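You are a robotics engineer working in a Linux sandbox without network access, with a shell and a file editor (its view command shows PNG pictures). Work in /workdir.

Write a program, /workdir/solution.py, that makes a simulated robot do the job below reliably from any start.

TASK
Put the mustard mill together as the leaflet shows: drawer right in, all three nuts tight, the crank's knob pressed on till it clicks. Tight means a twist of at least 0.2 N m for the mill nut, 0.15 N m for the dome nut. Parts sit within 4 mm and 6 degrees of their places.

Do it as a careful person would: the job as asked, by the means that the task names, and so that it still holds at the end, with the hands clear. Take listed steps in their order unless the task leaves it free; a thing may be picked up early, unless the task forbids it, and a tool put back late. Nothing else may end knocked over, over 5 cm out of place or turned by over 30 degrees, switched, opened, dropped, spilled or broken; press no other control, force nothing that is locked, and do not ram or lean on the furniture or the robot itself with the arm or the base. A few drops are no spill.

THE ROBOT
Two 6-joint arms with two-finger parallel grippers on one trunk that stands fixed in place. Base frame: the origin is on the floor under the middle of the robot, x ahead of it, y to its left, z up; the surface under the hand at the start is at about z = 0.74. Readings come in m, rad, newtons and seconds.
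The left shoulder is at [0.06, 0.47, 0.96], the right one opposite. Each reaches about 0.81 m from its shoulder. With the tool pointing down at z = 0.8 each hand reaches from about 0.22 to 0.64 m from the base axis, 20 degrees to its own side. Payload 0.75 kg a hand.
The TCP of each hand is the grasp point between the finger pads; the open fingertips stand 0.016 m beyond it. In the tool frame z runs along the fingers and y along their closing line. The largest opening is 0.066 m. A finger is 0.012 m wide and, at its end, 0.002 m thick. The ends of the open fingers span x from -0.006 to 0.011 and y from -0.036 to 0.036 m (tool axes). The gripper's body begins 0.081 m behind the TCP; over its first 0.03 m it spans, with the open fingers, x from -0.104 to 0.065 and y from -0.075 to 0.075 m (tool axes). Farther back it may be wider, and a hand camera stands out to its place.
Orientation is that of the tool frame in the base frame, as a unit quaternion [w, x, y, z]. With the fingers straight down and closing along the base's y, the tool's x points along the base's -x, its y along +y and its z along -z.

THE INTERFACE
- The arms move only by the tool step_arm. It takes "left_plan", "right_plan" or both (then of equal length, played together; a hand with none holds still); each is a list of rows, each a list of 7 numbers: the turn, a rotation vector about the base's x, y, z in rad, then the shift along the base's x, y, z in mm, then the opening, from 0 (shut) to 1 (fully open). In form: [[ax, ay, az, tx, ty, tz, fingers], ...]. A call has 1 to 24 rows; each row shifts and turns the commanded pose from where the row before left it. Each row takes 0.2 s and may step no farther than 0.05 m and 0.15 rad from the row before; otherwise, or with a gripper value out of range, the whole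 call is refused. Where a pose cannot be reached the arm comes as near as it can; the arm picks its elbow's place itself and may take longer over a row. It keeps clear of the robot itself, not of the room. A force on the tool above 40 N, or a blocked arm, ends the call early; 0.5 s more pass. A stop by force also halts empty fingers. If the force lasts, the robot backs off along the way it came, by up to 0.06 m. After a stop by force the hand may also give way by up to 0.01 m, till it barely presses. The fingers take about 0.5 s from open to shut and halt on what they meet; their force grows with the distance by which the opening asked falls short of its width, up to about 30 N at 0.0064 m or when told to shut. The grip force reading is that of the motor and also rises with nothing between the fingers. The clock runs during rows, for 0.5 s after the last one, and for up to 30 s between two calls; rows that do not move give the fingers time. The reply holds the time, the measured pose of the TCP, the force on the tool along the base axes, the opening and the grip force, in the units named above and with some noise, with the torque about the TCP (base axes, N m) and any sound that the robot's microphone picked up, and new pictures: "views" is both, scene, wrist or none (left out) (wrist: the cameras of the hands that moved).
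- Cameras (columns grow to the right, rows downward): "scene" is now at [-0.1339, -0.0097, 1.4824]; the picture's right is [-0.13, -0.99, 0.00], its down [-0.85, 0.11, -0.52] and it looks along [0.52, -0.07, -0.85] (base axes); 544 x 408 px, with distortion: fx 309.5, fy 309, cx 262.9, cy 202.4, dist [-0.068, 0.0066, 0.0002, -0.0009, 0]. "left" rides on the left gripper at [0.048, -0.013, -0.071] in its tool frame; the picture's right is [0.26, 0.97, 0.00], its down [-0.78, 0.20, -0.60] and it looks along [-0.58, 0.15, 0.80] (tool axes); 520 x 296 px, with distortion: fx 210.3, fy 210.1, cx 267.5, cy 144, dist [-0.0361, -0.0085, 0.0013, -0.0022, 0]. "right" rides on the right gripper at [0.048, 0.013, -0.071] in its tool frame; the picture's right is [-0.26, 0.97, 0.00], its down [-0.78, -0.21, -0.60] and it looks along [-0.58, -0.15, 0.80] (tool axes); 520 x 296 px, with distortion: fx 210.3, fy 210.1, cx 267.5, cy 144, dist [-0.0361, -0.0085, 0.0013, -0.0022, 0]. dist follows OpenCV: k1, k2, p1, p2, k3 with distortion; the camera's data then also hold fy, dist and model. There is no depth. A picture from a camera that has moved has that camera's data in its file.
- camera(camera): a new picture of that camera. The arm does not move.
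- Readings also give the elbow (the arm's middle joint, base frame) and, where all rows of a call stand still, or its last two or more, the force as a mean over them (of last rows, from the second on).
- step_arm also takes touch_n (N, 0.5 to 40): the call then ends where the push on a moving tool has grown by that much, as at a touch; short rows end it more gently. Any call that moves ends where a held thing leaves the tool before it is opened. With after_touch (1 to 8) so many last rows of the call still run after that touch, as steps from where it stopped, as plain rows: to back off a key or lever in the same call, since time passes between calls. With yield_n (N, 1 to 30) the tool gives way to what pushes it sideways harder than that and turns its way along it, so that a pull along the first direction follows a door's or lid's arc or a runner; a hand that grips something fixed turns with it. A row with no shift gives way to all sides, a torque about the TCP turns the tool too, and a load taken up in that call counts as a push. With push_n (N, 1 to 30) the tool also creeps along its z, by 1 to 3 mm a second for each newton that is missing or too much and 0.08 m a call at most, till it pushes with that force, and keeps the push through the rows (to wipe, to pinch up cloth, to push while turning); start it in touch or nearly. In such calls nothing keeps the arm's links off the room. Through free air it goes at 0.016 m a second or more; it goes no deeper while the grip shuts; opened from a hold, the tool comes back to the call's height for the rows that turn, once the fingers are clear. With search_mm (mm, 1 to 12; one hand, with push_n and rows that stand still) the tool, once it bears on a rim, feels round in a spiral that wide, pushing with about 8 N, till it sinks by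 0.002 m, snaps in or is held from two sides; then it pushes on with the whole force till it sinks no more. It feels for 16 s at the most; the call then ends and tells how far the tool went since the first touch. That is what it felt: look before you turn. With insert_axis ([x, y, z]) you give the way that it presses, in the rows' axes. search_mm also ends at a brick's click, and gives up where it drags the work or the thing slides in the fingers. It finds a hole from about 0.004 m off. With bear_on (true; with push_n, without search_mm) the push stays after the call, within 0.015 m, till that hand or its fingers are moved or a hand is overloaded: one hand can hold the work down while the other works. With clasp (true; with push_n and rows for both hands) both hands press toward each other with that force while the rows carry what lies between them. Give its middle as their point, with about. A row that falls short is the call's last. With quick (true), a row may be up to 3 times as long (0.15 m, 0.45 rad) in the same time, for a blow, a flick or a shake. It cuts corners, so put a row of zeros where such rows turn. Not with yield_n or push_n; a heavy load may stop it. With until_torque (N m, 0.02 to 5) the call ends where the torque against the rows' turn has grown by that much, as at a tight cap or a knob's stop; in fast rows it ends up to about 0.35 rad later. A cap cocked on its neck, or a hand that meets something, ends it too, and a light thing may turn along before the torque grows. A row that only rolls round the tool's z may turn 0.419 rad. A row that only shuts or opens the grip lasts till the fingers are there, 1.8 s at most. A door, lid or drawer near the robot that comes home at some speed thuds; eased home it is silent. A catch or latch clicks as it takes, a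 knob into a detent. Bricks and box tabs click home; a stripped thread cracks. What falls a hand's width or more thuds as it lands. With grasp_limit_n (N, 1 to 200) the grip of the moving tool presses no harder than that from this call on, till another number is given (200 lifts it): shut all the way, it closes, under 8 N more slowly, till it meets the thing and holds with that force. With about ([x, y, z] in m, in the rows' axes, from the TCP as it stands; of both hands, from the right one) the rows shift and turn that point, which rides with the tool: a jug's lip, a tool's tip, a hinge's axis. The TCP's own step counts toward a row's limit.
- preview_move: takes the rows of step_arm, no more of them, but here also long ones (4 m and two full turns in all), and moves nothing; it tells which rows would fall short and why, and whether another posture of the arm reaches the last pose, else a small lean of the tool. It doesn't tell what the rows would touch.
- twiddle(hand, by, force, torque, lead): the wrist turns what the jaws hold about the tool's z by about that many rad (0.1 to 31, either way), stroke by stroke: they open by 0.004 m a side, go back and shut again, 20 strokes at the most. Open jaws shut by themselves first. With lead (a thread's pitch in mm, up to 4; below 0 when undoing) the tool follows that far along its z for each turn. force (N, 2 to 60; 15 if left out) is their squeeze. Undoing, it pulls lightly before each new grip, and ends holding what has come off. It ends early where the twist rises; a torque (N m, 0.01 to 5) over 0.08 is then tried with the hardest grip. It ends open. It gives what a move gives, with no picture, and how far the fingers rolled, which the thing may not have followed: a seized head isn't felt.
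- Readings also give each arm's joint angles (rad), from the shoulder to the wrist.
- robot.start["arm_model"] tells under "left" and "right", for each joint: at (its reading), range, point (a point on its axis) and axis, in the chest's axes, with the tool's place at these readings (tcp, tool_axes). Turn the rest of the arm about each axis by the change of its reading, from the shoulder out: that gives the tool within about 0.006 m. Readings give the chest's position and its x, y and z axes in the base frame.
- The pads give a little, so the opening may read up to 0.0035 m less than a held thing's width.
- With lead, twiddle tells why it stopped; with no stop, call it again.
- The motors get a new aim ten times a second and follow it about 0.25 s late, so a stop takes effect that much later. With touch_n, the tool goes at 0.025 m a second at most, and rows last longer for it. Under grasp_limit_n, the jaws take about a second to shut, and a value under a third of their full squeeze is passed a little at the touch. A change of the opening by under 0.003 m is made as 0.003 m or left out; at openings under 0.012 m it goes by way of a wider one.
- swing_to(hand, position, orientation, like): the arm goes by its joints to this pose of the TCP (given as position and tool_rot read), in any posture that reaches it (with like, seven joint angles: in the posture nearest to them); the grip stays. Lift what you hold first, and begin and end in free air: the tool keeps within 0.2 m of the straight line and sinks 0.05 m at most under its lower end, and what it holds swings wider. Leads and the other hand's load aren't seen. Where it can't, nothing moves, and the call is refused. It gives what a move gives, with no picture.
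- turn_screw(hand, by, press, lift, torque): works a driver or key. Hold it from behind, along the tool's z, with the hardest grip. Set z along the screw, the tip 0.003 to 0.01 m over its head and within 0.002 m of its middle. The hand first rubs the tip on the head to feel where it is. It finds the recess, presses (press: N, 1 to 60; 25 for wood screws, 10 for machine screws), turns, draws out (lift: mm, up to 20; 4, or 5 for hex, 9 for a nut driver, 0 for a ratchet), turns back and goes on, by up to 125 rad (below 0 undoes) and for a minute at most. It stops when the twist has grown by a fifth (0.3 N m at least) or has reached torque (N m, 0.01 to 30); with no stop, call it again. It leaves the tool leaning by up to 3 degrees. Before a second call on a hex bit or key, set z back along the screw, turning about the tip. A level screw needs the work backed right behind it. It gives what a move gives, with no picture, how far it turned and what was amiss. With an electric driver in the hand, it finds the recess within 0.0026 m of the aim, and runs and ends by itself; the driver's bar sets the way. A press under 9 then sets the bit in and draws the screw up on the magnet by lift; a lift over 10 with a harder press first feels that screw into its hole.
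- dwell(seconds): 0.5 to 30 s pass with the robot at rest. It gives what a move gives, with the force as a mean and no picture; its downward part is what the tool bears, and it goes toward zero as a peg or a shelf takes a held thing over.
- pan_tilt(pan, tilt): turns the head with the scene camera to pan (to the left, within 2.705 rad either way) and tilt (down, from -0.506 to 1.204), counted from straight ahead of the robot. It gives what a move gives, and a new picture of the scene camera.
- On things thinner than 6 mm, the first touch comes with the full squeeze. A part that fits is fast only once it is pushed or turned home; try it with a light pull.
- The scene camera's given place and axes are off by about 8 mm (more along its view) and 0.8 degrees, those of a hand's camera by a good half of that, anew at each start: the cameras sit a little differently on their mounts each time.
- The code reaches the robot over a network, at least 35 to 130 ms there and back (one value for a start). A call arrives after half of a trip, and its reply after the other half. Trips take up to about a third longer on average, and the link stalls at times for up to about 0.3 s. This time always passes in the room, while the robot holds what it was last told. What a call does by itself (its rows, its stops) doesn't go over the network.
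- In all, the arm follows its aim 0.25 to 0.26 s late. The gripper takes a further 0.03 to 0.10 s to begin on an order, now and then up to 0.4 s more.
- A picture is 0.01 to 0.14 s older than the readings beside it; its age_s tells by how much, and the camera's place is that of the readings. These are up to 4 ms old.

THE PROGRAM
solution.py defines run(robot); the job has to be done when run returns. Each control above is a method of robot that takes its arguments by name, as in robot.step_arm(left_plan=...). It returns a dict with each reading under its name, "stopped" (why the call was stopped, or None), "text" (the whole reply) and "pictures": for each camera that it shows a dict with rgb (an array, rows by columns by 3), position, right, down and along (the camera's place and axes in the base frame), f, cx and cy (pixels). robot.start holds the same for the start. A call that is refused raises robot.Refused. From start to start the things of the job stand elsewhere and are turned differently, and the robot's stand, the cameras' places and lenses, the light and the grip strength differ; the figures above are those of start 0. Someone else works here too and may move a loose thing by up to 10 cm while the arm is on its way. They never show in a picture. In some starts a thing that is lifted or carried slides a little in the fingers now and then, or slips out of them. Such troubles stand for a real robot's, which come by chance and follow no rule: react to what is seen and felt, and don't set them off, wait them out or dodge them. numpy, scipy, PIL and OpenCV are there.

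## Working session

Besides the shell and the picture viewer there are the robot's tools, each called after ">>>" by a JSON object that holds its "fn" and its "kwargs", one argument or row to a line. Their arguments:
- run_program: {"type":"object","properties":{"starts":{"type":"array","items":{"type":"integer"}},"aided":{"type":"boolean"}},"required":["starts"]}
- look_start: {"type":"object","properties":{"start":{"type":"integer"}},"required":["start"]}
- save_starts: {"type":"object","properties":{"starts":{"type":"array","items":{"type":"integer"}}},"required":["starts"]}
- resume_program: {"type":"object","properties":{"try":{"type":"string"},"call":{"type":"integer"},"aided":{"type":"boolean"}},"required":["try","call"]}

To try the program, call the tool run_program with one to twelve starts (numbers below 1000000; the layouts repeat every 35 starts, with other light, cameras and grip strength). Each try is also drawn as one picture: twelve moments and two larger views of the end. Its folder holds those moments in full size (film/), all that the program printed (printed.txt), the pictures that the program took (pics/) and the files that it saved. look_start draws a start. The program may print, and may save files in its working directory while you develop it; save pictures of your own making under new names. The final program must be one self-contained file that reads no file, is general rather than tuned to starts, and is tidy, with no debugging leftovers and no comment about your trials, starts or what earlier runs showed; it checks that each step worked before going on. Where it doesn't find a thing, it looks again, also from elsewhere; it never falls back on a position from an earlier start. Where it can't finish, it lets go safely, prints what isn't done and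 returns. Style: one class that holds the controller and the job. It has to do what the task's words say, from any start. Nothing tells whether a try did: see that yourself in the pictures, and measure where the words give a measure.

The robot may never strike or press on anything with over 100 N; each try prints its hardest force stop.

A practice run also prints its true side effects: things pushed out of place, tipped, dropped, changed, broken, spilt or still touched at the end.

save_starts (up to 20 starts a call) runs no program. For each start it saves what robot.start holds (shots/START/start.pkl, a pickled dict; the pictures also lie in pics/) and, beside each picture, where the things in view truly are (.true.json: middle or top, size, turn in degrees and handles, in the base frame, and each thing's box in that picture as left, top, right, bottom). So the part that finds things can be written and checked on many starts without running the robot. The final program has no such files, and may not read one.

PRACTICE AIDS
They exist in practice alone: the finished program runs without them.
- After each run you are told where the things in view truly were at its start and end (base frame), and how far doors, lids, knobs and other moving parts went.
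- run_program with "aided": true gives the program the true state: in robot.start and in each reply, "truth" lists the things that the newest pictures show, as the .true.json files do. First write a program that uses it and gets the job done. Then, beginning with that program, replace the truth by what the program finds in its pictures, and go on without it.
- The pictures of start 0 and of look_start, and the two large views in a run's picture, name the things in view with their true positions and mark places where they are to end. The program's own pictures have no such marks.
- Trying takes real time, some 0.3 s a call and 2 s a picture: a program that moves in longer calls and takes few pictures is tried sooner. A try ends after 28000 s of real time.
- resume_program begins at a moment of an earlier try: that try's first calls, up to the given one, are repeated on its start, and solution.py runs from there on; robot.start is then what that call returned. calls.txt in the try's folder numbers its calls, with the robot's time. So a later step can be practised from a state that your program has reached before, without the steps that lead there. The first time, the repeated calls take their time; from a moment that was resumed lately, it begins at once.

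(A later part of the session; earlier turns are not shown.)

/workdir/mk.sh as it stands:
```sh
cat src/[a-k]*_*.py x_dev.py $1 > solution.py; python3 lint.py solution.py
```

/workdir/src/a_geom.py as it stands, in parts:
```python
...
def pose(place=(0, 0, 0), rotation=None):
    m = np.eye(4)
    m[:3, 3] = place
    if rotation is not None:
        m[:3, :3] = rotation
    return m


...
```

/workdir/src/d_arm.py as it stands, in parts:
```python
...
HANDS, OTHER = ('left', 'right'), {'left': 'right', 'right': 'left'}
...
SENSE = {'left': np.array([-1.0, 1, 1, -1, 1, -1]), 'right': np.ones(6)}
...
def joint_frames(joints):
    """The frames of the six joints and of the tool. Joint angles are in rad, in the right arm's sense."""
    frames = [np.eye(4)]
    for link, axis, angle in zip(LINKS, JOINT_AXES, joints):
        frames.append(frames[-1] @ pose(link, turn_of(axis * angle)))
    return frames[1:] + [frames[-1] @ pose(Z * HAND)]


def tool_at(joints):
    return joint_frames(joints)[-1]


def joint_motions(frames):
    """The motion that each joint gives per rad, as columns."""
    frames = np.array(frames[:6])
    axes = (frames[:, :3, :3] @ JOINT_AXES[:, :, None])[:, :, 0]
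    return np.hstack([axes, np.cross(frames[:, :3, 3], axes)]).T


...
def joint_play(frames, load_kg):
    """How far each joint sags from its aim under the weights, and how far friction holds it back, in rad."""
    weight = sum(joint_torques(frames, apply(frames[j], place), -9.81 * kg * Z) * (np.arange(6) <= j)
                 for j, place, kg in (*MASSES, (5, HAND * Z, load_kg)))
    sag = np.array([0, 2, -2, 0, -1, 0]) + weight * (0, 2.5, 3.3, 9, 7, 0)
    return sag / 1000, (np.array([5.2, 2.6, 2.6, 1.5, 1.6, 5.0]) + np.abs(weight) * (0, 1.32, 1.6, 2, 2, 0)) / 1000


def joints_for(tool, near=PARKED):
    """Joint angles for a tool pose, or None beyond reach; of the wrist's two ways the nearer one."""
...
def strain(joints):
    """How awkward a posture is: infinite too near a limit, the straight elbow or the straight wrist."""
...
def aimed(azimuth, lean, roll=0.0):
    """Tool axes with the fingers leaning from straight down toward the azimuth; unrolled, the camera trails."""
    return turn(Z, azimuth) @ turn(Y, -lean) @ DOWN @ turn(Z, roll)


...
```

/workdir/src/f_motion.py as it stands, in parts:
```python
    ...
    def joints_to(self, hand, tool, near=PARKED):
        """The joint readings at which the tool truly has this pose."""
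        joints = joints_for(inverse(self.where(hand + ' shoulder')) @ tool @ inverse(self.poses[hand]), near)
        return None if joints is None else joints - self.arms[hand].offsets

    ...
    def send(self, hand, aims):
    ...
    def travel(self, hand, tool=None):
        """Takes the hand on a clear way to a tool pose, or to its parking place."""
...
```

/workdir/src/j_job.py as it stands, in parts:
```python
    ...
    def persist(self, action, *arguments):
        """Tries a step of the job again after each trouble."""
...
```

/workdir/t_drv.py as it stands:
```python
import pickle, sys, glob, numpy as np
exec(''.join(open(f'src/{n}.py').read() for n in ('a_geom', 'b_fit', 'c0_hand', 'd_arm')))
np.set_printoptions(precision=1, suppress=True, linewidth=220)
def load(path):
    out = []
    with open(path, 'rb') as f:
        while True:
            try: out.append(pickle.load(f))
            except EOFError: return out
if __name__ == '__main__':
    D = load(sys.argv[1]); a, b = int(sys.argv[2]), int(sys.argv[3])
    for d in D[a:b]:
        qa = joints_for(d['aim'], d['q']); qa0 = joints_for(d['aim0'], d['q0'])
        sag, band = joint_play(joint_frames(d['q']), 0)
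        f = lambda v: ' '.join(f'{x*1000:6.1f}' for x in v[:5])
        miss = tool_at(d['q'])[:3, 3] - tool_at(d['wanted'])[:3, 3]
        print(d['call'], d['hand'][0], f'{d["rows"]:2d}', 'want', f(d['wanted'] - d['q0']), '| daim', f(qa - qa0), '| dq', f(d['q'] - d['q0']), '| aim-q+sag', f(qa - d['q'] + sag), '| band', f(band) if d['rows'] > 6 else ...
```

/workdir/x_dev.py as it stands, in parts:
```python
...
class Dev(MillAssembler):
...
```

```bash
cd /workdir && cat > t_ik.py <<'EOF'
from t_drv import *
import itertools
def groups():
    out = []
    for st in (44, 45, 47, 48):
        D = load(f'runs/042_start{st}/drives.pkl'); cur = None
        for d in D:
            if d['rows'] > 9: cur = []; out.append((st, d['hand'], cur)); continue
            if cur is not None: cur.append(d)
    G = []
    for st, hand, ds in out:
        if len(ds) < 10: continue
        g = []
        for d in ds:
            qa, qa0 = joints_for(d['aim'], d['q']), joints_for(d['aim0'], d['q0'])
            n = d['rows']; s = np.sin(np.pi / 2 * (np.arange(n) + 1) / n)
            rows = [qa - (1 - x) * (d['wanted'] - d['q0']) for x in s]
            fr = joint_frames(d['q']); M = joint_motions(fr); p = fr[-1][:3, 3]
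            J = np.vstack([(M[3:] + np.cross(M[:3].T, p).T) / 1000, M[:3]])
            # skipped turns
            prev = qa0
            for i in range(n - 1):
                r = J[3:] @ (rows[i] - prev)
                if np.linalg.norm(r) < np.radians(0.4): rows[i] = rows[i] - np.linalg.solve(J, np.r_[0, 0, 0, r])
                prev = rows[i]
            sag, band = joint_play(fr, 0)
            g.append(dict(q0=d['q0'], q=d['q'], qa0=qa0, rows=rows, J=J, sag=sag, band=band))
        G.append((st, hand, g))
    return G
G = groups()
def aims(g, w, lam, tp, tr, N, ticks=2, hold=5):
    eps = np.zeros(6); out = []
    for d in g:
        J = d['J']; W = np.r_[1, 1, 1, w, w, w]; JW = J * W[:, None]
        K = JW.T @ np.linalg.inv(JW @ JW.T + lam ** 2 * np.eye(6)) @ JW
        prev = d['qa0']; seq = []
        for row in d['rows']:
            seq += [prev + (row - prev) * (k + 1) / ticks for k in range(ticks)]; prev = row
        seq += [prev] * hold; prev = d['qa0']; T = []
        for a in seq:
            eps = eps - (a - prev); prev = a
            for _ in range(N):
                e = J @ eps
                if np.linalg.norm(e[:3]) < tp and np.linalg.norm(e[3:]) < tr: break
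                eps = eps - K @ eps
            T.append(a + eps + d['sag'])
        out.append(np.array(T))
    return out
OFF, SC = np.meshgrid(np.arange(-8, 8.1, 0.4) / 1000, np.arange(0.3, 1.8, 0.05)); OFF, SC = OFF.ravel()[:, None], SC.ravel()[:, None]
def score(params, verbose=False):
    tot = []; tips = []
    for st, hand, g in G:
        A = aims(g, *params); E = []
        for d, T in zip(g, A):
            q = d['q0'] + 0 * OFF
            for a in T: q = np.clip(q, a + OFF - SC * d['band'], a + OFF + SC * d['band'])
            E.append(q - d['q'])
        E = np.array(E); best = (E ** 2).mean(0).argmin(0); e = E[:, best, np.arange(6)]; tot.append(e)
        tips += [np.linalg.norm(d['J'][:3] @ x) for d, x in zip(g, e)]
        if verbose: print(st, hand, 'off', OFF[best, 0] * 1000, 'band', SC[best, 0] * g[0]['band'] * 1000, 'model', g[0]['band'] * 1000, 'rms', np.sqrt((e ** 2).mean(0)) * 1000)
    return np.sqrt((np.concatenate(tot) ** 2).mean(0)) * 1000, np.sqrt(np.mean(np.square(tips))) * 1000
if __name__ == '__main__':
    print(len(G)); print('exact', score((1, 1e-6, 1e-7, 1e-7, 3), True))
    res = []
    for w, lam, tp, tr in itertools.product((0.1, 0.3, 1), (0.02, 0.05, 0.1), (0.0005, 0.001, 0.002), (0.005, 0.01, 0.02)):
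        r = score((w, lam, tp, tr, 30)); res.append((r[1], (w, lam, tp, tr), r[0]))
    for r in sorted(res, key=lambda r: r[0])[:12]: print(round(r[0], 2), r[1], r[2])
EOF
OMP_NUM_THREADS=1 timeout 550 python3 t_ik.py
```

```text
29
44 left off [ 0.4 -4.   5.2 -0.4 -4.4  2.8] band [ 4.4 16.9 10.8  1.5  2.9  5.2] model [ 5.2 16.1  9.8  1.7  2.9  5. ] rms [1.2 1.9 3.8 4.5 3.4 5. ]
44 left off [-0.4 -1.6  1.6  0.8  0.4 -2.8] band [ 4.9 12.2  9.8  1.   2.3  6. ] model [ 5.2 12.2  8.5  1.6  2.   5. ] rms [1.1 1.3 3.1 0.9 3.  1.8]
44 left off [ 0.  -2.   1.2  1.2 -1.2  0. ] band [ 5.2 15.4  9.   2.8  3.4  5. ] model [ 5.2 15.4  9.   2.5  1.9  5. ] rms [0.8 1.8 3.6 1.2 2.7 1.9]
44 right off [ 0.4  0.4 -4.8  2.   0.  -0.4] band [ 5.2 16.2 10.2  0.5  4.1  1.5] model [ 5.2 15.4  9.7  1.7  2.9  5. ] rms [1.1 0.9 2.6 4.9 3.6 5.2]
44 right off [ 0.   0.8 -5.6  1.2  4.   4. ] band [ 5.5 18.7 10.4  2.9  3.4  6.5] model [ 5.2 16.2  9.1  2.8  2.   5. ] rms [ 0.8  5.3 10.2  1.9  4.4  4.3]
44 right off [-0.4 -2.   0.   0.4 -0.8  1.2] band [ 7.  11.6  7.2  1.8  0.6  7.2] model [ 5.2 11.6  8.4  1.7  2.1  5. ] rms [1.2 1.8 2.3 2.  2.3 2.3]
44 right off [ 0.  -1.2 -1.2  1.2  1.6 -0.4] band [ 5.7 15.4 10.2  0.7  2.5  4. ] model [ 5.2 14.7  8.9  2.5  1.8  5. ] rms [0.9 1.3 3.2 2.8 2.2 3. ]
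45 left off [ 0.8 -2.4 -1.2 -2.   0.4  2.8] band [ 7.  17.8 11.3  1.5  4.6  6.5] model [ 5.2 16.2  9.8  1.7  2.9  5. ] rms [0.7 2.5 4.8 2.9 4.4 3.8]
45 left off [-0.8 -1.2 -0.4  2.   1.6 -2.8] band [ 6.  12.3  7.7  2.5  1.   5.8] model [ 5.2 12.3  8.5  1.6  2.   5. ] rms [0.7 1.  2.3 1.6 3.2 2.8]
45 left off [ 0.  -4.   6.   3.6 -2.4 -4.4] band [ 6.2 16.2 12.6  3.4  3.3  7.2] model [ 5.2 15.5  9.   2.5  1.9  5. ] rms [0.6 1.2 2.2 0.6 2.1 2.1]
45 right off [-0.8 -4.   5.2  1.2 -3.6 -2. ] band [ 4.7 16.1 12.2  2.2  2.8  5. ] model [ 5.2 15.3  9.7  1.7  2.9  5. ] rms [1.7 2.9 4.2 3.7 4.5 4.5]
45 right off [-0.4  0.4 -5.6 -1.6  2.4  3.6] band [ 6.  17.8 11.3  2.3  3.1  7. ] model [ 5.2 16.2  9.   2.9  1.9  5. ] rms [ 1.1  4.8 10.3  1.6  5.2  5.3]
45 right off [-0.4  0.   0.   0.8 -2.  -0.4] band [ 5.2 12.2  8.   2.1  0.6  7. ] model [ 5.2 11.6  8.4  1.6  2.1  5. ] rms [0.6 1.8 2.8 1.6 2.6 1.7]
45 right off [-0.4 -4.4  5.6 -3.2 -2.8  2.8] band [ 4.9 14.6  9.3  1.2  1.8  4.5] model [ 5.2 14.6  8.8  2.4  1.9  5. ] rms [1.3 2.3 4.2 2.8 3.4 2.7]
47 left off [ 0.4 -1.2  0.4 -0.8  0.4  4. ] band [ 6.  13.8 10.5  0.5  3.6  3. ] model [ 5.2 13.1  8.7  1.8  2.1  5. ] rms [1.6 2.  3.4 1.4 3.7 1.5]
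47 right off [-0.4 -1.6  2.4  2.8 -3.6 -3.2] band [ 4.4 14.   9.8  0.6  4.2  2. ] model [ 5.2 12.7  9.3  1.8  2.8  5. ] rms [1.3 1.4 2.5 7.1 3.6 7.6]
47 right off [ 1.2 -1.6  0.4 -2.8 -1.6  3.2] band [ 3.6 14.9  9.3  2.1  1.6  2.8] model [ 5.2 14.2  9.3  1.9  2.3  5. ] rms [1.2 1.5 3.3 2.7 1.9 3.7]
47 right off [-0.4  0.8  0.4  2.   1.6 -3.6] band [ 4.7 13.   7.3  1.5  3.   2.8] model [ 5.2 13.7  8.6  2.8  1.7  5. ] rms [0.9 2.7 4.8 1.5 3.4 3.4]
47 right off [ 0.  -1.6  3.2 -1.2 -3.6  1.6] band [5.2 8.6 7.7 1.5 0.6 3.2] model [5.2 9.  8.1 1.6 2.1 5. ] rms [1.5 2.4 1.8 2.8 2.7 3.2]
47 right off [ 1.2 -0.4  0.8 -2.   1.2  4.4] band [ 4.4 12.4  8.7  0.7  0.5  3. ] model [ 5.2 11.8  8.2  2.3  1.7  5. ] rms [1.4 2.  3.6 4.1 2.4 5.7]
48 left off [ 0.4  1.2 -7.6 -0.8  5.6  1.2] band [ 4.9 15.3  8.3  2.7  4.5  4.8] model [ 5.2 16.1  9.8  1.5  3.   5. ] rms [1.1 2.2 4.9 3.9 4.7 2.7]
48 left off [-0.8 -1.2 -2.8  0.8  1.6 -2.4] band [ 4.2 16.2  6.9  2.7  1.4  5.2] model [ 5.2 16.2  9.3  2.7  2.1  5. ] rms [ 1.2  4.7 10.   2.8  5.4  5.1]
48 left off [-0.4  0.  -5.2 -2.   2.8  1.2] band [ 5.2 12.2  5.5  2.1  2.2  7. ] model [ 5.2 12.2  8.5  1.7  2.   5. ] rms [1.1 1.2 2.1 1.7 2.2 1.9]
48 left off [ 0.  -0.4 -6.8 -1.6  3.2  3.2] band [ 4.4 16.7  9.5  2.7  3.3  5.5] model [ 5.2 15.9  9.   2.6  1.9  5. ] rms [0.8 4.5 8.3 1.9 4.4 3.5]
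48 right off [ 0.4  0.  -2.4  1.6 -1.2 -1.6] band [ 4.9 14.1  7.6  3.1  2.   6. ] model [ 5.2 13.4  9.5  1.8  2.9  5. ] rms [1.1 0.9 2.2 6.4 2.9 5.3]
48 right off [ 0.  -0.8  0.8  1.2 -1.6  1.2] band [ 4.2 15.8  9.3  0.6  2.7  6.5] model [ 5.2 15.   9.3  1.8  2.3  5. ] rms [1.1 3.  5.  2.  4.2 3.1]
48 right off [ 0.   0.  -2.8 -3.2  2.8  5.2] band [ 4.7 14.2  9.7  4.   2.2  8.7] model [ 5.2 14.2  8.8  2.8  1.6  5. ] rms [1.  1.4 2.9 2.  2.7 3. ]
48 right off [-0.8 -2.4  0.4  1.2 -1.2 -4. ] band [ 3.9 10.7  8.2  0.5  3.   1.5] model [5.2 9.7 8.2 1.5 2.1 5. ] rms [1.7 1.8 3.2 3.  3.9 3.4]
48 right off [ 0.8 -2.4  1.6 -2.4 -0.4  2.8] band [ 4.9 13.3  7.6  1.   1.3  4. ] model [ 5.2 12.7  8.4  2.3  1.8  5. ] rms [1.1 1.7 3.  3.  2.6 3.3]
exact (array([1.1, 2.5, 4.8, 3.1, 3.5, 3.8]), np.float64(1.1294453886990097))
1.06 (0.3, 0.02, 0.0005, 0.005) [1.1 2.6 4.9 3.1 3.5 3.8]
1.06 (0.3, 0.02, 0.0005, 0.01) [1.1 2.6 4.9 3.1 3.5 3.8]
1.06 (0.3, 0.02, 0.0005, 0.02) [1.1 2.6 4.9 3.1 3.5 3.8]
1.06 (0.3, 0.02, 0.001, 0.02) [1.2 2.6 5.  3.1 3.6 3.9]
1.06 (0.3, 0.02, 0.001, 0.005) [1.2 2.6 5.  3.1 3.6 3.8]
1.06 (0.3, 0.02, 0.001, 0.01) [1.2 2.6 5.  3.1 3.6 3.8]
1.06 (1, 0.05, 0.0005, 0.02) [1.1 2.6 4.9 3.1 3.6 3.7]
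1.06 (1, 0.05, 0.0005, 0.005) [1.1 2.6 4.9 3.1 3.5 3.7]
1.06 (1, 0.05, 0.0005, 0.01) [1.1 2.6 4.9 3.1 3.5 3.7]
1.07 (1, 0.02, 0.0005, 0.005) [1.1 2.5 4.8 3.1 3.5 3.8]
1.07 (1, 0.02, 0.0005, 0.01) [1.1 2.5 4.8 3.1 3.5 3.8]
1.07 (1, 0.02, 0.0005, 0.02) [1.1 2.5 4.8 3.1 3.5 3.8]
```

```bash
cd /workdir && cat > t_ik2.py <<'EOF'
from t_drv import *
from types import SimpleNamespace
import __main__
rows = []
for p in sorted(glob.glob('runs/041_start4[78]/ck_*.pkl')):
    d = pickle.load(open(p, 'rb'))
    for hand in HANDS:
        r = d['readings']; a = np.delete(r[hand + '_joint angles'], 2) * SENSE[hand]
        rows.append((hand, a, (d['arms'][hand]['joints'] - a) * 1000, r[hand + '_tool_rot']))
for h, a, e, q in rows[:60]: print(h, (a * 100).round().astype(int), e, q)
print(np.std([e for _, _, e, _ in rows], 0))
EOF
python3 t_ik2.py
```

```text
left [ -72   55  143 -119   48  151] [-0.4 -0.5  0.7  2.8 -1.8 -4.6] [0.416, 0.53, 0.688, -0.27]
right [  55   61  110   30  121 -113] [ 0.1  0.3 -0.1  0.8  0.1  0.3] [-0.147, 0.708, -0.683, -0.106]
left [ -61   86  117 -124   78  178] [-1.  -0.4  3.5 -3.7 -0.9 -0. ] [0.369, 0.62, 0.614, -0.32]
right [ 59  47 142  24  83 -62] [ 0.9  0.8 -0.2  0.3 -0.9  0.7] [0.207, -0.503, 0.833, 0.1]
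left [-97  56 134  24  27 -22] [-1.2  0.6 -0.3  7.  -0.7 -7.8] [0.427, 0.399, 0.788, -0.192]
right [  34   43  142   81  110 -158] [-0.1 -1.   0.9  1.7 -1.6 -0.6] [-0.284, 0.666, -0.643, -0.249]
left [ -64   74  155 -134   90  214] [ 1.  -1.2  2.  -1.7 -1.9  2.8] [0.313, 0.7, 0.531, -0.361]
right [ 75  72 122   0 120  71] [ 0.4 -0.7  2.8 -1.5 -2.1  3. ] [0.002, -0.018, 1.0, -0.001]
left [-58  72  93 -36 163 207] [ 0.5  3.1 -4.   0.   3.8 -1.2] [0.07, 0.95, 0.244, -0.181]
right [  24   85   63   -3  163 -188] [-1.3 -1.4  2.3  0.8 -0.6  0. ] [0.0, 0.872, -0.49, 0.02]
left [  0 -55 195   0 151   0] [ 0.8 -1.3  0.7 -0.9 -1.4 -1.4] [0.118, -0.001, 0.993, -0.002]
right [104  61 107  -2 144 -56] [ 0.6 -0.9 -0.3 -0.4  0.1  0.7] [-0.016, 0.72, -0.693, 0.005]
left [  0 -55 195   0 150   0] [ 1.2 -0.7 -0.6  0.   0.3 -1. ] [0.118, 0.0, 0.993, -0.001]
right [   1   59  149   57  110 -187] [ 0.9 -0.7  1.5  1.5 -1.2  2. ] [-0.188, 0.697, -0.672, -0.165]
left [  0 -56 196   0 150   0] [ 0.6  1.2 -1.2 -0.2  1.1 -2.3] [0.117, -0.004, 0.993, 0.001]
right [ 98  71  85 -51 139 125] [-0.  -0.7  2.1 -0.5 -2.  -0.6] [0.267, 0.111, 0.957, -0.03]
left [-83  57 198  35 -79 -16] [-0.3  0.  -0.2 -1.8  0.8 -0.7] [0.545, 0.408, 0.662, -0.314]
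right [ 88  47 150 -44  83   0] [-0.5 -0.4 -1.   1.2  0.3 -1.8] [0.233, -0.519, 0.817, -0.094]
left [  0 -55 196   0 149   0] [-0.5  0.1 -1.2  0.2  0.1  0.4] [0.12, 0.002, 0.993, -0.001]
right [ 76  26 163  -2 123  21] [-0.4 -0.2  0.5  0.5  0.1 -1.4] [0.013, -0.276, 0.961, -0.002]
left [  0 -55 195   0 150  -1] [-0.7  0.7  1.5  0.3  0.9  0.2] [0.118, -0.004, 0.993, -0.001]
right [  60   68   92   -2  152 -150] [-1.3 -0.6  0.3  1.4  1.  -1.3] [-0.007, 0.868, -0.497, 0.012]
left [  0 -56 196   0 150  -1] [ 0.5 -0.3  0.3 -0.4  1.1  1.6] [0.118, -0.005, 0.993, 0.001]
right [ 73  54 122   5  93 -20] [ 0.7 -0.7  1.4 -1.2 -2.2  1.5] [0.215, -0.426, 0.875, 0.082]
left [-110   85  102    0  121   52] [-0.7  0.4 -2.1  0.8  0.5 -0.9] [0.028, 0.721, 0.693, -0.009]
right [  1 -55 195  -1 150   1] [-1.6 -0.2 -0.3  1.  -0.4  1.2] [0.119, 0.003, 0.993, -0.002]
left [-83  37 198  45 -60 -29] [-0.1  1.1  0.3  0.8 -3.9 -1.8] [0.542, 0.417, 0.658, -0.315]
right [  72   78   63    1  167 -194] [-0.8 -0.8  1.2 -0.4 -0.9  1.5] [-0.027, 0.971, -0.239, 0.013]
left [-97  56 134  24  27 -22] [-1.2  0.6 -0.3  7.  -0.7 -7.8] [0.427, 0.399, 0.788, -0.192]
right [  34   43  142   81  110 -158] [-0.1 -1.   0.9  1.7 -1.6 -0.6] [-0.284, 0.666, -0.643, -0.249]
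left [ -61   69  108 -103   88  145] [ 0.8  0.8 -0.4 -3.   2.   3.5] [0.375, 0.617, 0.613, -0.321]
right [ 73  54 102 -13 129  45] [ 0.5 -1.4  1.   0.4 -2.   0.2] [0.159, -0.145, 0.976, 0.027]
left [ -64   74  155 -134   90  214] [ 1.  -1.2  2.  -1.7 -1.9  2.8] [0.313, 0.7, 0.531, -0.361]
right [ 75  72 122   0 120  71] [ 0.4 -0.7  2.8 -1.5 -2.1  3. ] [0.002, -0.018, 1.0, -0.001]
left [ -55   74  129 -123   83  180] [ 0.4 -0.8  1.5 -0.9 -2.6  0.1] [0.368, 0.62, 0.614, -0.321]
right [ 90  53 161 -87  69 144] [-0.6  0.4 -0.1  0.3  0.2  0.3] [0.346, -0.028, 0.938, 0.007]
left [ -61   86  117 -124   78  178] [-1.  -0.4  3.5 -3.7 -0.9 -0. ] [0.369, 0.62, 0.614, -0.32]
right [ 59  47 142  24  83 -62] [ 0.9  0.8 -0.2  0.3 -0.9  0.7] [0.207, -0.503, 0.833, 0.1]
left [-72  53 163 -52  78  -9] [ 0.5 -0.5  1.1 -0.9 -2.1  0.1] [0.012, 0.143, 0.964, -0.222]
right [  0 -56 195   0 151   0] [ 0.6  1.2 -0.  -0.4 -0.1  1.6] [0.118, 0.003, 0.993, 0.0]
left [-83  57 198  35 -79 -16] [-0.3  0.  -0.2 -1.8  0.8 -0.7] [0.545, 0.408, 0.662, -0.314]
right [ 88  47 150 -44  83   0] [-0.5 -0.4 -1.   1.2  0.3 -1.8] [0.233, -0.519, 0.817, -0.094]
left [ -80   67  121 -102   45  127] [ 0.2 -0.2 -0.9 -0.7  0.2  1.2] [0.42, 0.529, 0.684, -0.276]
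right [  42   52  136   43  109 -135] [ 0.5 -0.3 -2.7  0.   1.5  1.7] [-0.165, 0.701, -0.68, -0.139]
left [  0 -56 196   0 150   0] [-1.1  0.3  0.9 -0.7  0.9 -3.3] [0.118, 0.0, 0.993, -0.002]
right [102  60 140   1  86  -6] [-1.5 -0.3  2.9  1.8 -3.  -4.2] [0.118, -0.509, 0.85, 0.068]
left [ -63   83  114 -119   78  170] [-0.8  1.3 -1.7  1.5  1.9 -2.5] [0.373, 0.621, 0.612, -0.317]
right [  90   25  201  119  -36 -103] [-1.1  1.  -0.8  0.6 -0.3 -0.2] [0.493, -0.244, 0.828, 0.112]
left [-107   69  135    2  104   51] [-0.7  0.2 -0.7  0.   1.3  0.5] [0.033, 0.716, 0.698, 0.001]
right [  0 -56 194   0 151   0] [-1.5 -1.2  1.9 -0.9 -1.8  0.4] [0.125, 0.006, 0.992, -0.002]
left [ -72   55  143 -119   48  151] [-0.4 -0.5  0.7  2.8 -1.8 -4.6] [0.416, 0.53, 0.688, -0.27]
right [  55   61  110   30  121 -113] [ 0.1  0.3 -0.1  0.8  0.1  0.3] [-0.147, 0.708, -0.683, -0.106]
left [-110   64  156  -71  -52   62] [ 0.2  0.3  0.5  5.  -2.2 -6.1] [0.592, 0.307, 0.712, -0.219]
right [  60   70   83    1  158 -154] [-1.2  2.5 -2.1  1.2  1.7  0.9] [-0.011, 0.875, -0.484, 0.001]
left [-78  54 180  55 -63 -35] [ 0.7  0.9  0.7 -2.3 -2.4  2.1] [0.546, 0.417, 0.654, -0.317]
right [ 73  51 126   3  88  -9] [-1.6 -1.6  3.5  2.9 -4.1 -1.7] [0.229, -0.381, 0.891, 0.092]
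left [ -63   83  114 -119   78  170] [-0.8  1.3 -1.7  1.5  1.9 -2.5] [0.373, 0.621, 0.612, -0.317]
right [  90   25  201  119  -36 -103] [-1.1  1.  -0.8  0.6 -0.3 -0.2] [0.493, -0.244, 0.828, 0.112]
left [ -80   67  121 -102   45  127] [ 0.2 -0.2 -0.9 -0.7  0.2  1.2] [0.42, 0.529, 0.684, -0.276]
right [  42   52  136   43  109 -135] [ 0.5 -0.3 -2.7  0.   1.5  1.7] [-0.165, 0.701, -0.68, -0.139]
[0.8 0.9 1.5 2.2 1.6 2.2]
```

```bash
cd /workdir && cat > f5.py <<'EOF'
def run(robot):
    s = Dev(robot); out = []
    try:
        s.persist(s.find_mill)
        for hand, sg in (('left', -1), ('right', 1)):
            s.travel(OTHER[hand])
            for place, az, lean in (((0, 0, 225), 50, 45), ((0, 0, 225), 15, 20), ((-130, -200, 150), 20, 10)):
                T = pose(np.array(place) * (1, sg, 1), aimed(sg * az, lean))
                if strain(s.joints_to(hand, T)) > 4: continue
                s.travel(hand, T); arm = s.arms[hand]
                qa = joints_for(arm.aim, arm.joints); band = joint_play(joint_frames(arm.joints), 0)[1]
                for n in (1, 4):
                    for j in (0, 1, 2, 4):
                        b = band[j] * 1000
                        for step in (2 * b + 8, 2, 2, 2, -b, -b / 2, -b / 2, -2, -2, -2, -2, 2 * b + 2, 2, 2, -2 * b - 4, -2, -2 + 0):
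                            aims = []
                            for k in range(n):
                                qa = qa + np.eye(6)[j] * step / n / 1000; aims.append(tool_at(qa))
                            s.send(hand, aims); r = s.readings
                            out.append(dict(hand=hand, pose=(place, az), n=n, j=j, step=step, qa=qa, q=arm.joints.copy(), angles=np.delete(r[hand + '_joint angles'], 2) * SENSE[hand], pos=r[hand + '_position'], rot=r[hand + '_tool_rot'], F=r[hand + '_force'], T=r[hand + '_ft_torque']))
    except Exception: traceback.print_exc(file=sys.stdout, limit=-3)
    pickle.dump(out, open('steps.pkl', 'wb'))
EOF
sh mk.sh f5.py | tail -3
```

```text
(no output)
```

>>> {"fn": "run_program", "kwargs": {
  "starts": [47,48]
}}

```text
start 47: the program ran to its end; ended at 673 s after 568 calls; force stops 0; side effects: none; picture: runs/043_start47/film.png
truly, at the start (base frame, m): mill drawer middle [0.353, 0.047, 0.766], turned -58.0 degrees; grinding ring middle [0.335, -0.237, 0.761], turned 12.0 degrees; grinding cone middle [0.303, -0.057, 0.809], turned -73.0 degrees; brass hopper middle [0.553, 0.114, 0.773], turned 172.0 degrees; black pillar middle [0.538, -0.284, 0.777], turned 18.0 degrees; black pillar middle [0.543, -0.322, 0.777], turned 176.0 degrees; mill bridge middle [0.46, 0.173, 0.76], turned -90.0 degrees; red crank middle [0.37, 0.209, 0.767], turned 119.0 degrees; mill nut middle [0.452, -0.39, 0.755], turned 127.0 degrees; mill nut middle [0.471, -0.455, 0.755], turned 120.0 degrees; dome nut middle [0.411, -0.314, 0.757], turned -109.0 degrees; crank knob middle [0.34, -0.444, 0.761], turned -33.0 degrees; mill body middle [0.482, -0.117, 0.821], turned -90.0 degrees; mill work board middle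 [0.44, -0.117, 0.752], turned -90.0 degrees
truly, at the end (base frame, m): mill drawer middle [0.353, 0.047, 0.766], turned -58.0 degrees; grinding ring middle [0.335, -0.237, 0.761], turned 12.0 degrees; grinding cone middle [0.303, -0.057, 0.809], turned -73.0 degrees; brass hopper middle [0.553, 0.114, 0.773], turned 172.0 degrees; black pillar middle [0.538, -0.284, 0.777], turned 18.0 degrees; black pillar middle [0.543, -0.322, 0.777], turned 176.0 degrees; mill bridge middle [0.46, 0.173, 0.76], turned -90.0 degrees; red crank middle [0.37, 0.209, 0.767], turned 119.0 degrees; mill nut middle [0.452, -0.39, 0.755], turned 127.0 degrees; mill nut middle [0.471, -0.455, 0.755], turned 120.0 degrees; dome nut middle [0.411, -0.314, 0.757], turned -109.0 degrees; crank knob middle [0.34, -0.444, 0.761], turned -33.0 degrees; mill work board middle [0.44, -0.117, 0.752], turned -90.0 degrees; mill body middle [0.482, -0.117, 0.821], turned -90.0 degrees; mustard mill leaflet middle [0.731, -0.149, 0.873], turned -92.0 degrees

start 48: the program ran to its end; ended at 836 s after 704 calls; force stops 0; side effects: none; picture: runs/043_start48/film.png
truly, at the start (base frame, m): mill drawer middle [0.364, 0.083, 0.766], turned -90.0 degrees; grinding ring middle [0.327, -0.148, 0.761], turned 88.0 degrees; grinding cone middle [0.487, -0.189, 0.809], turned 148.0 degrees; brass hopper middle [0.545, 0.192, 0.773], turned -102.0 degrees; black pillar middle [0.561, -0.204, 0.777], turned 44.0 degrees; black pillar middle [0.7, -0.277, 0.769], turned -80.0 degrees; mill bridge middle [0.46, 0.223, 0.76], turned -90.0 degrees; red crank middle [0.331, 0.197, 0.766], turned 16.0 degrees; mill nut middle [0.407, -0.292, 0.755], turned -168.0 degrees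; mill nut middle [0.46, -0.362, 0.755], turned -90.0 degrees; dome nut middle [0.292, -0.339, 0.757], turned 115.0 degrees; crank knob middle [0.352, -0.384, 0.761], turned -6.0 degrees; mill body middle [0.482, -0.067, 0.821], turned -90.0 degrees; mill work board middle [0.44, -0.067, 0.752], turned -90.0 degrees; mustard mill leaflet middle [0.746, -0.009, 0.873], turned -88.0 degrees
truly, at the end (base frame, m): mill drawer middle [0.364, 0.083, 0.766], turned -90.0 degrees; grinding ring middle [0.327, -0.148, 0.761], turned 88.0 degrees; grinding cone middle [0.487, -0.189, 0.809], turned 148.0 degrees; brass hopper middle [0.545, 0.192, 0.773], turned -102.0 degrees; black pillar middle [0.561, -0.204, 0.777], turned 44.0 degrees; black pillar middle [0.7, -0.277, 0.769], turned -80.0 degrees; mill bridge middle [0.46, 0.223, 0.76], turned -90.0 degrees; red crank middle [0.331, 0.197, 0.766], turned 16.0 degrees; mill nut middle [0.407, -0.292, 0.755], turned -168.0 degrees; mill nut middle [0.46, -0.362, 0.755], turned -90.0 degrees; dome nut middle [0.292, -0.339, 0.757], turned 115.0 degrees; crank knob middle [0.352, -0.384, 0.761], turned -6.0 degrees; mill work board middle [0.44, -0.067, 0.752], turned -90.0 degrees; mill body middle [0.482, -0.067, 0.821], turned -90.0 degrees
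```

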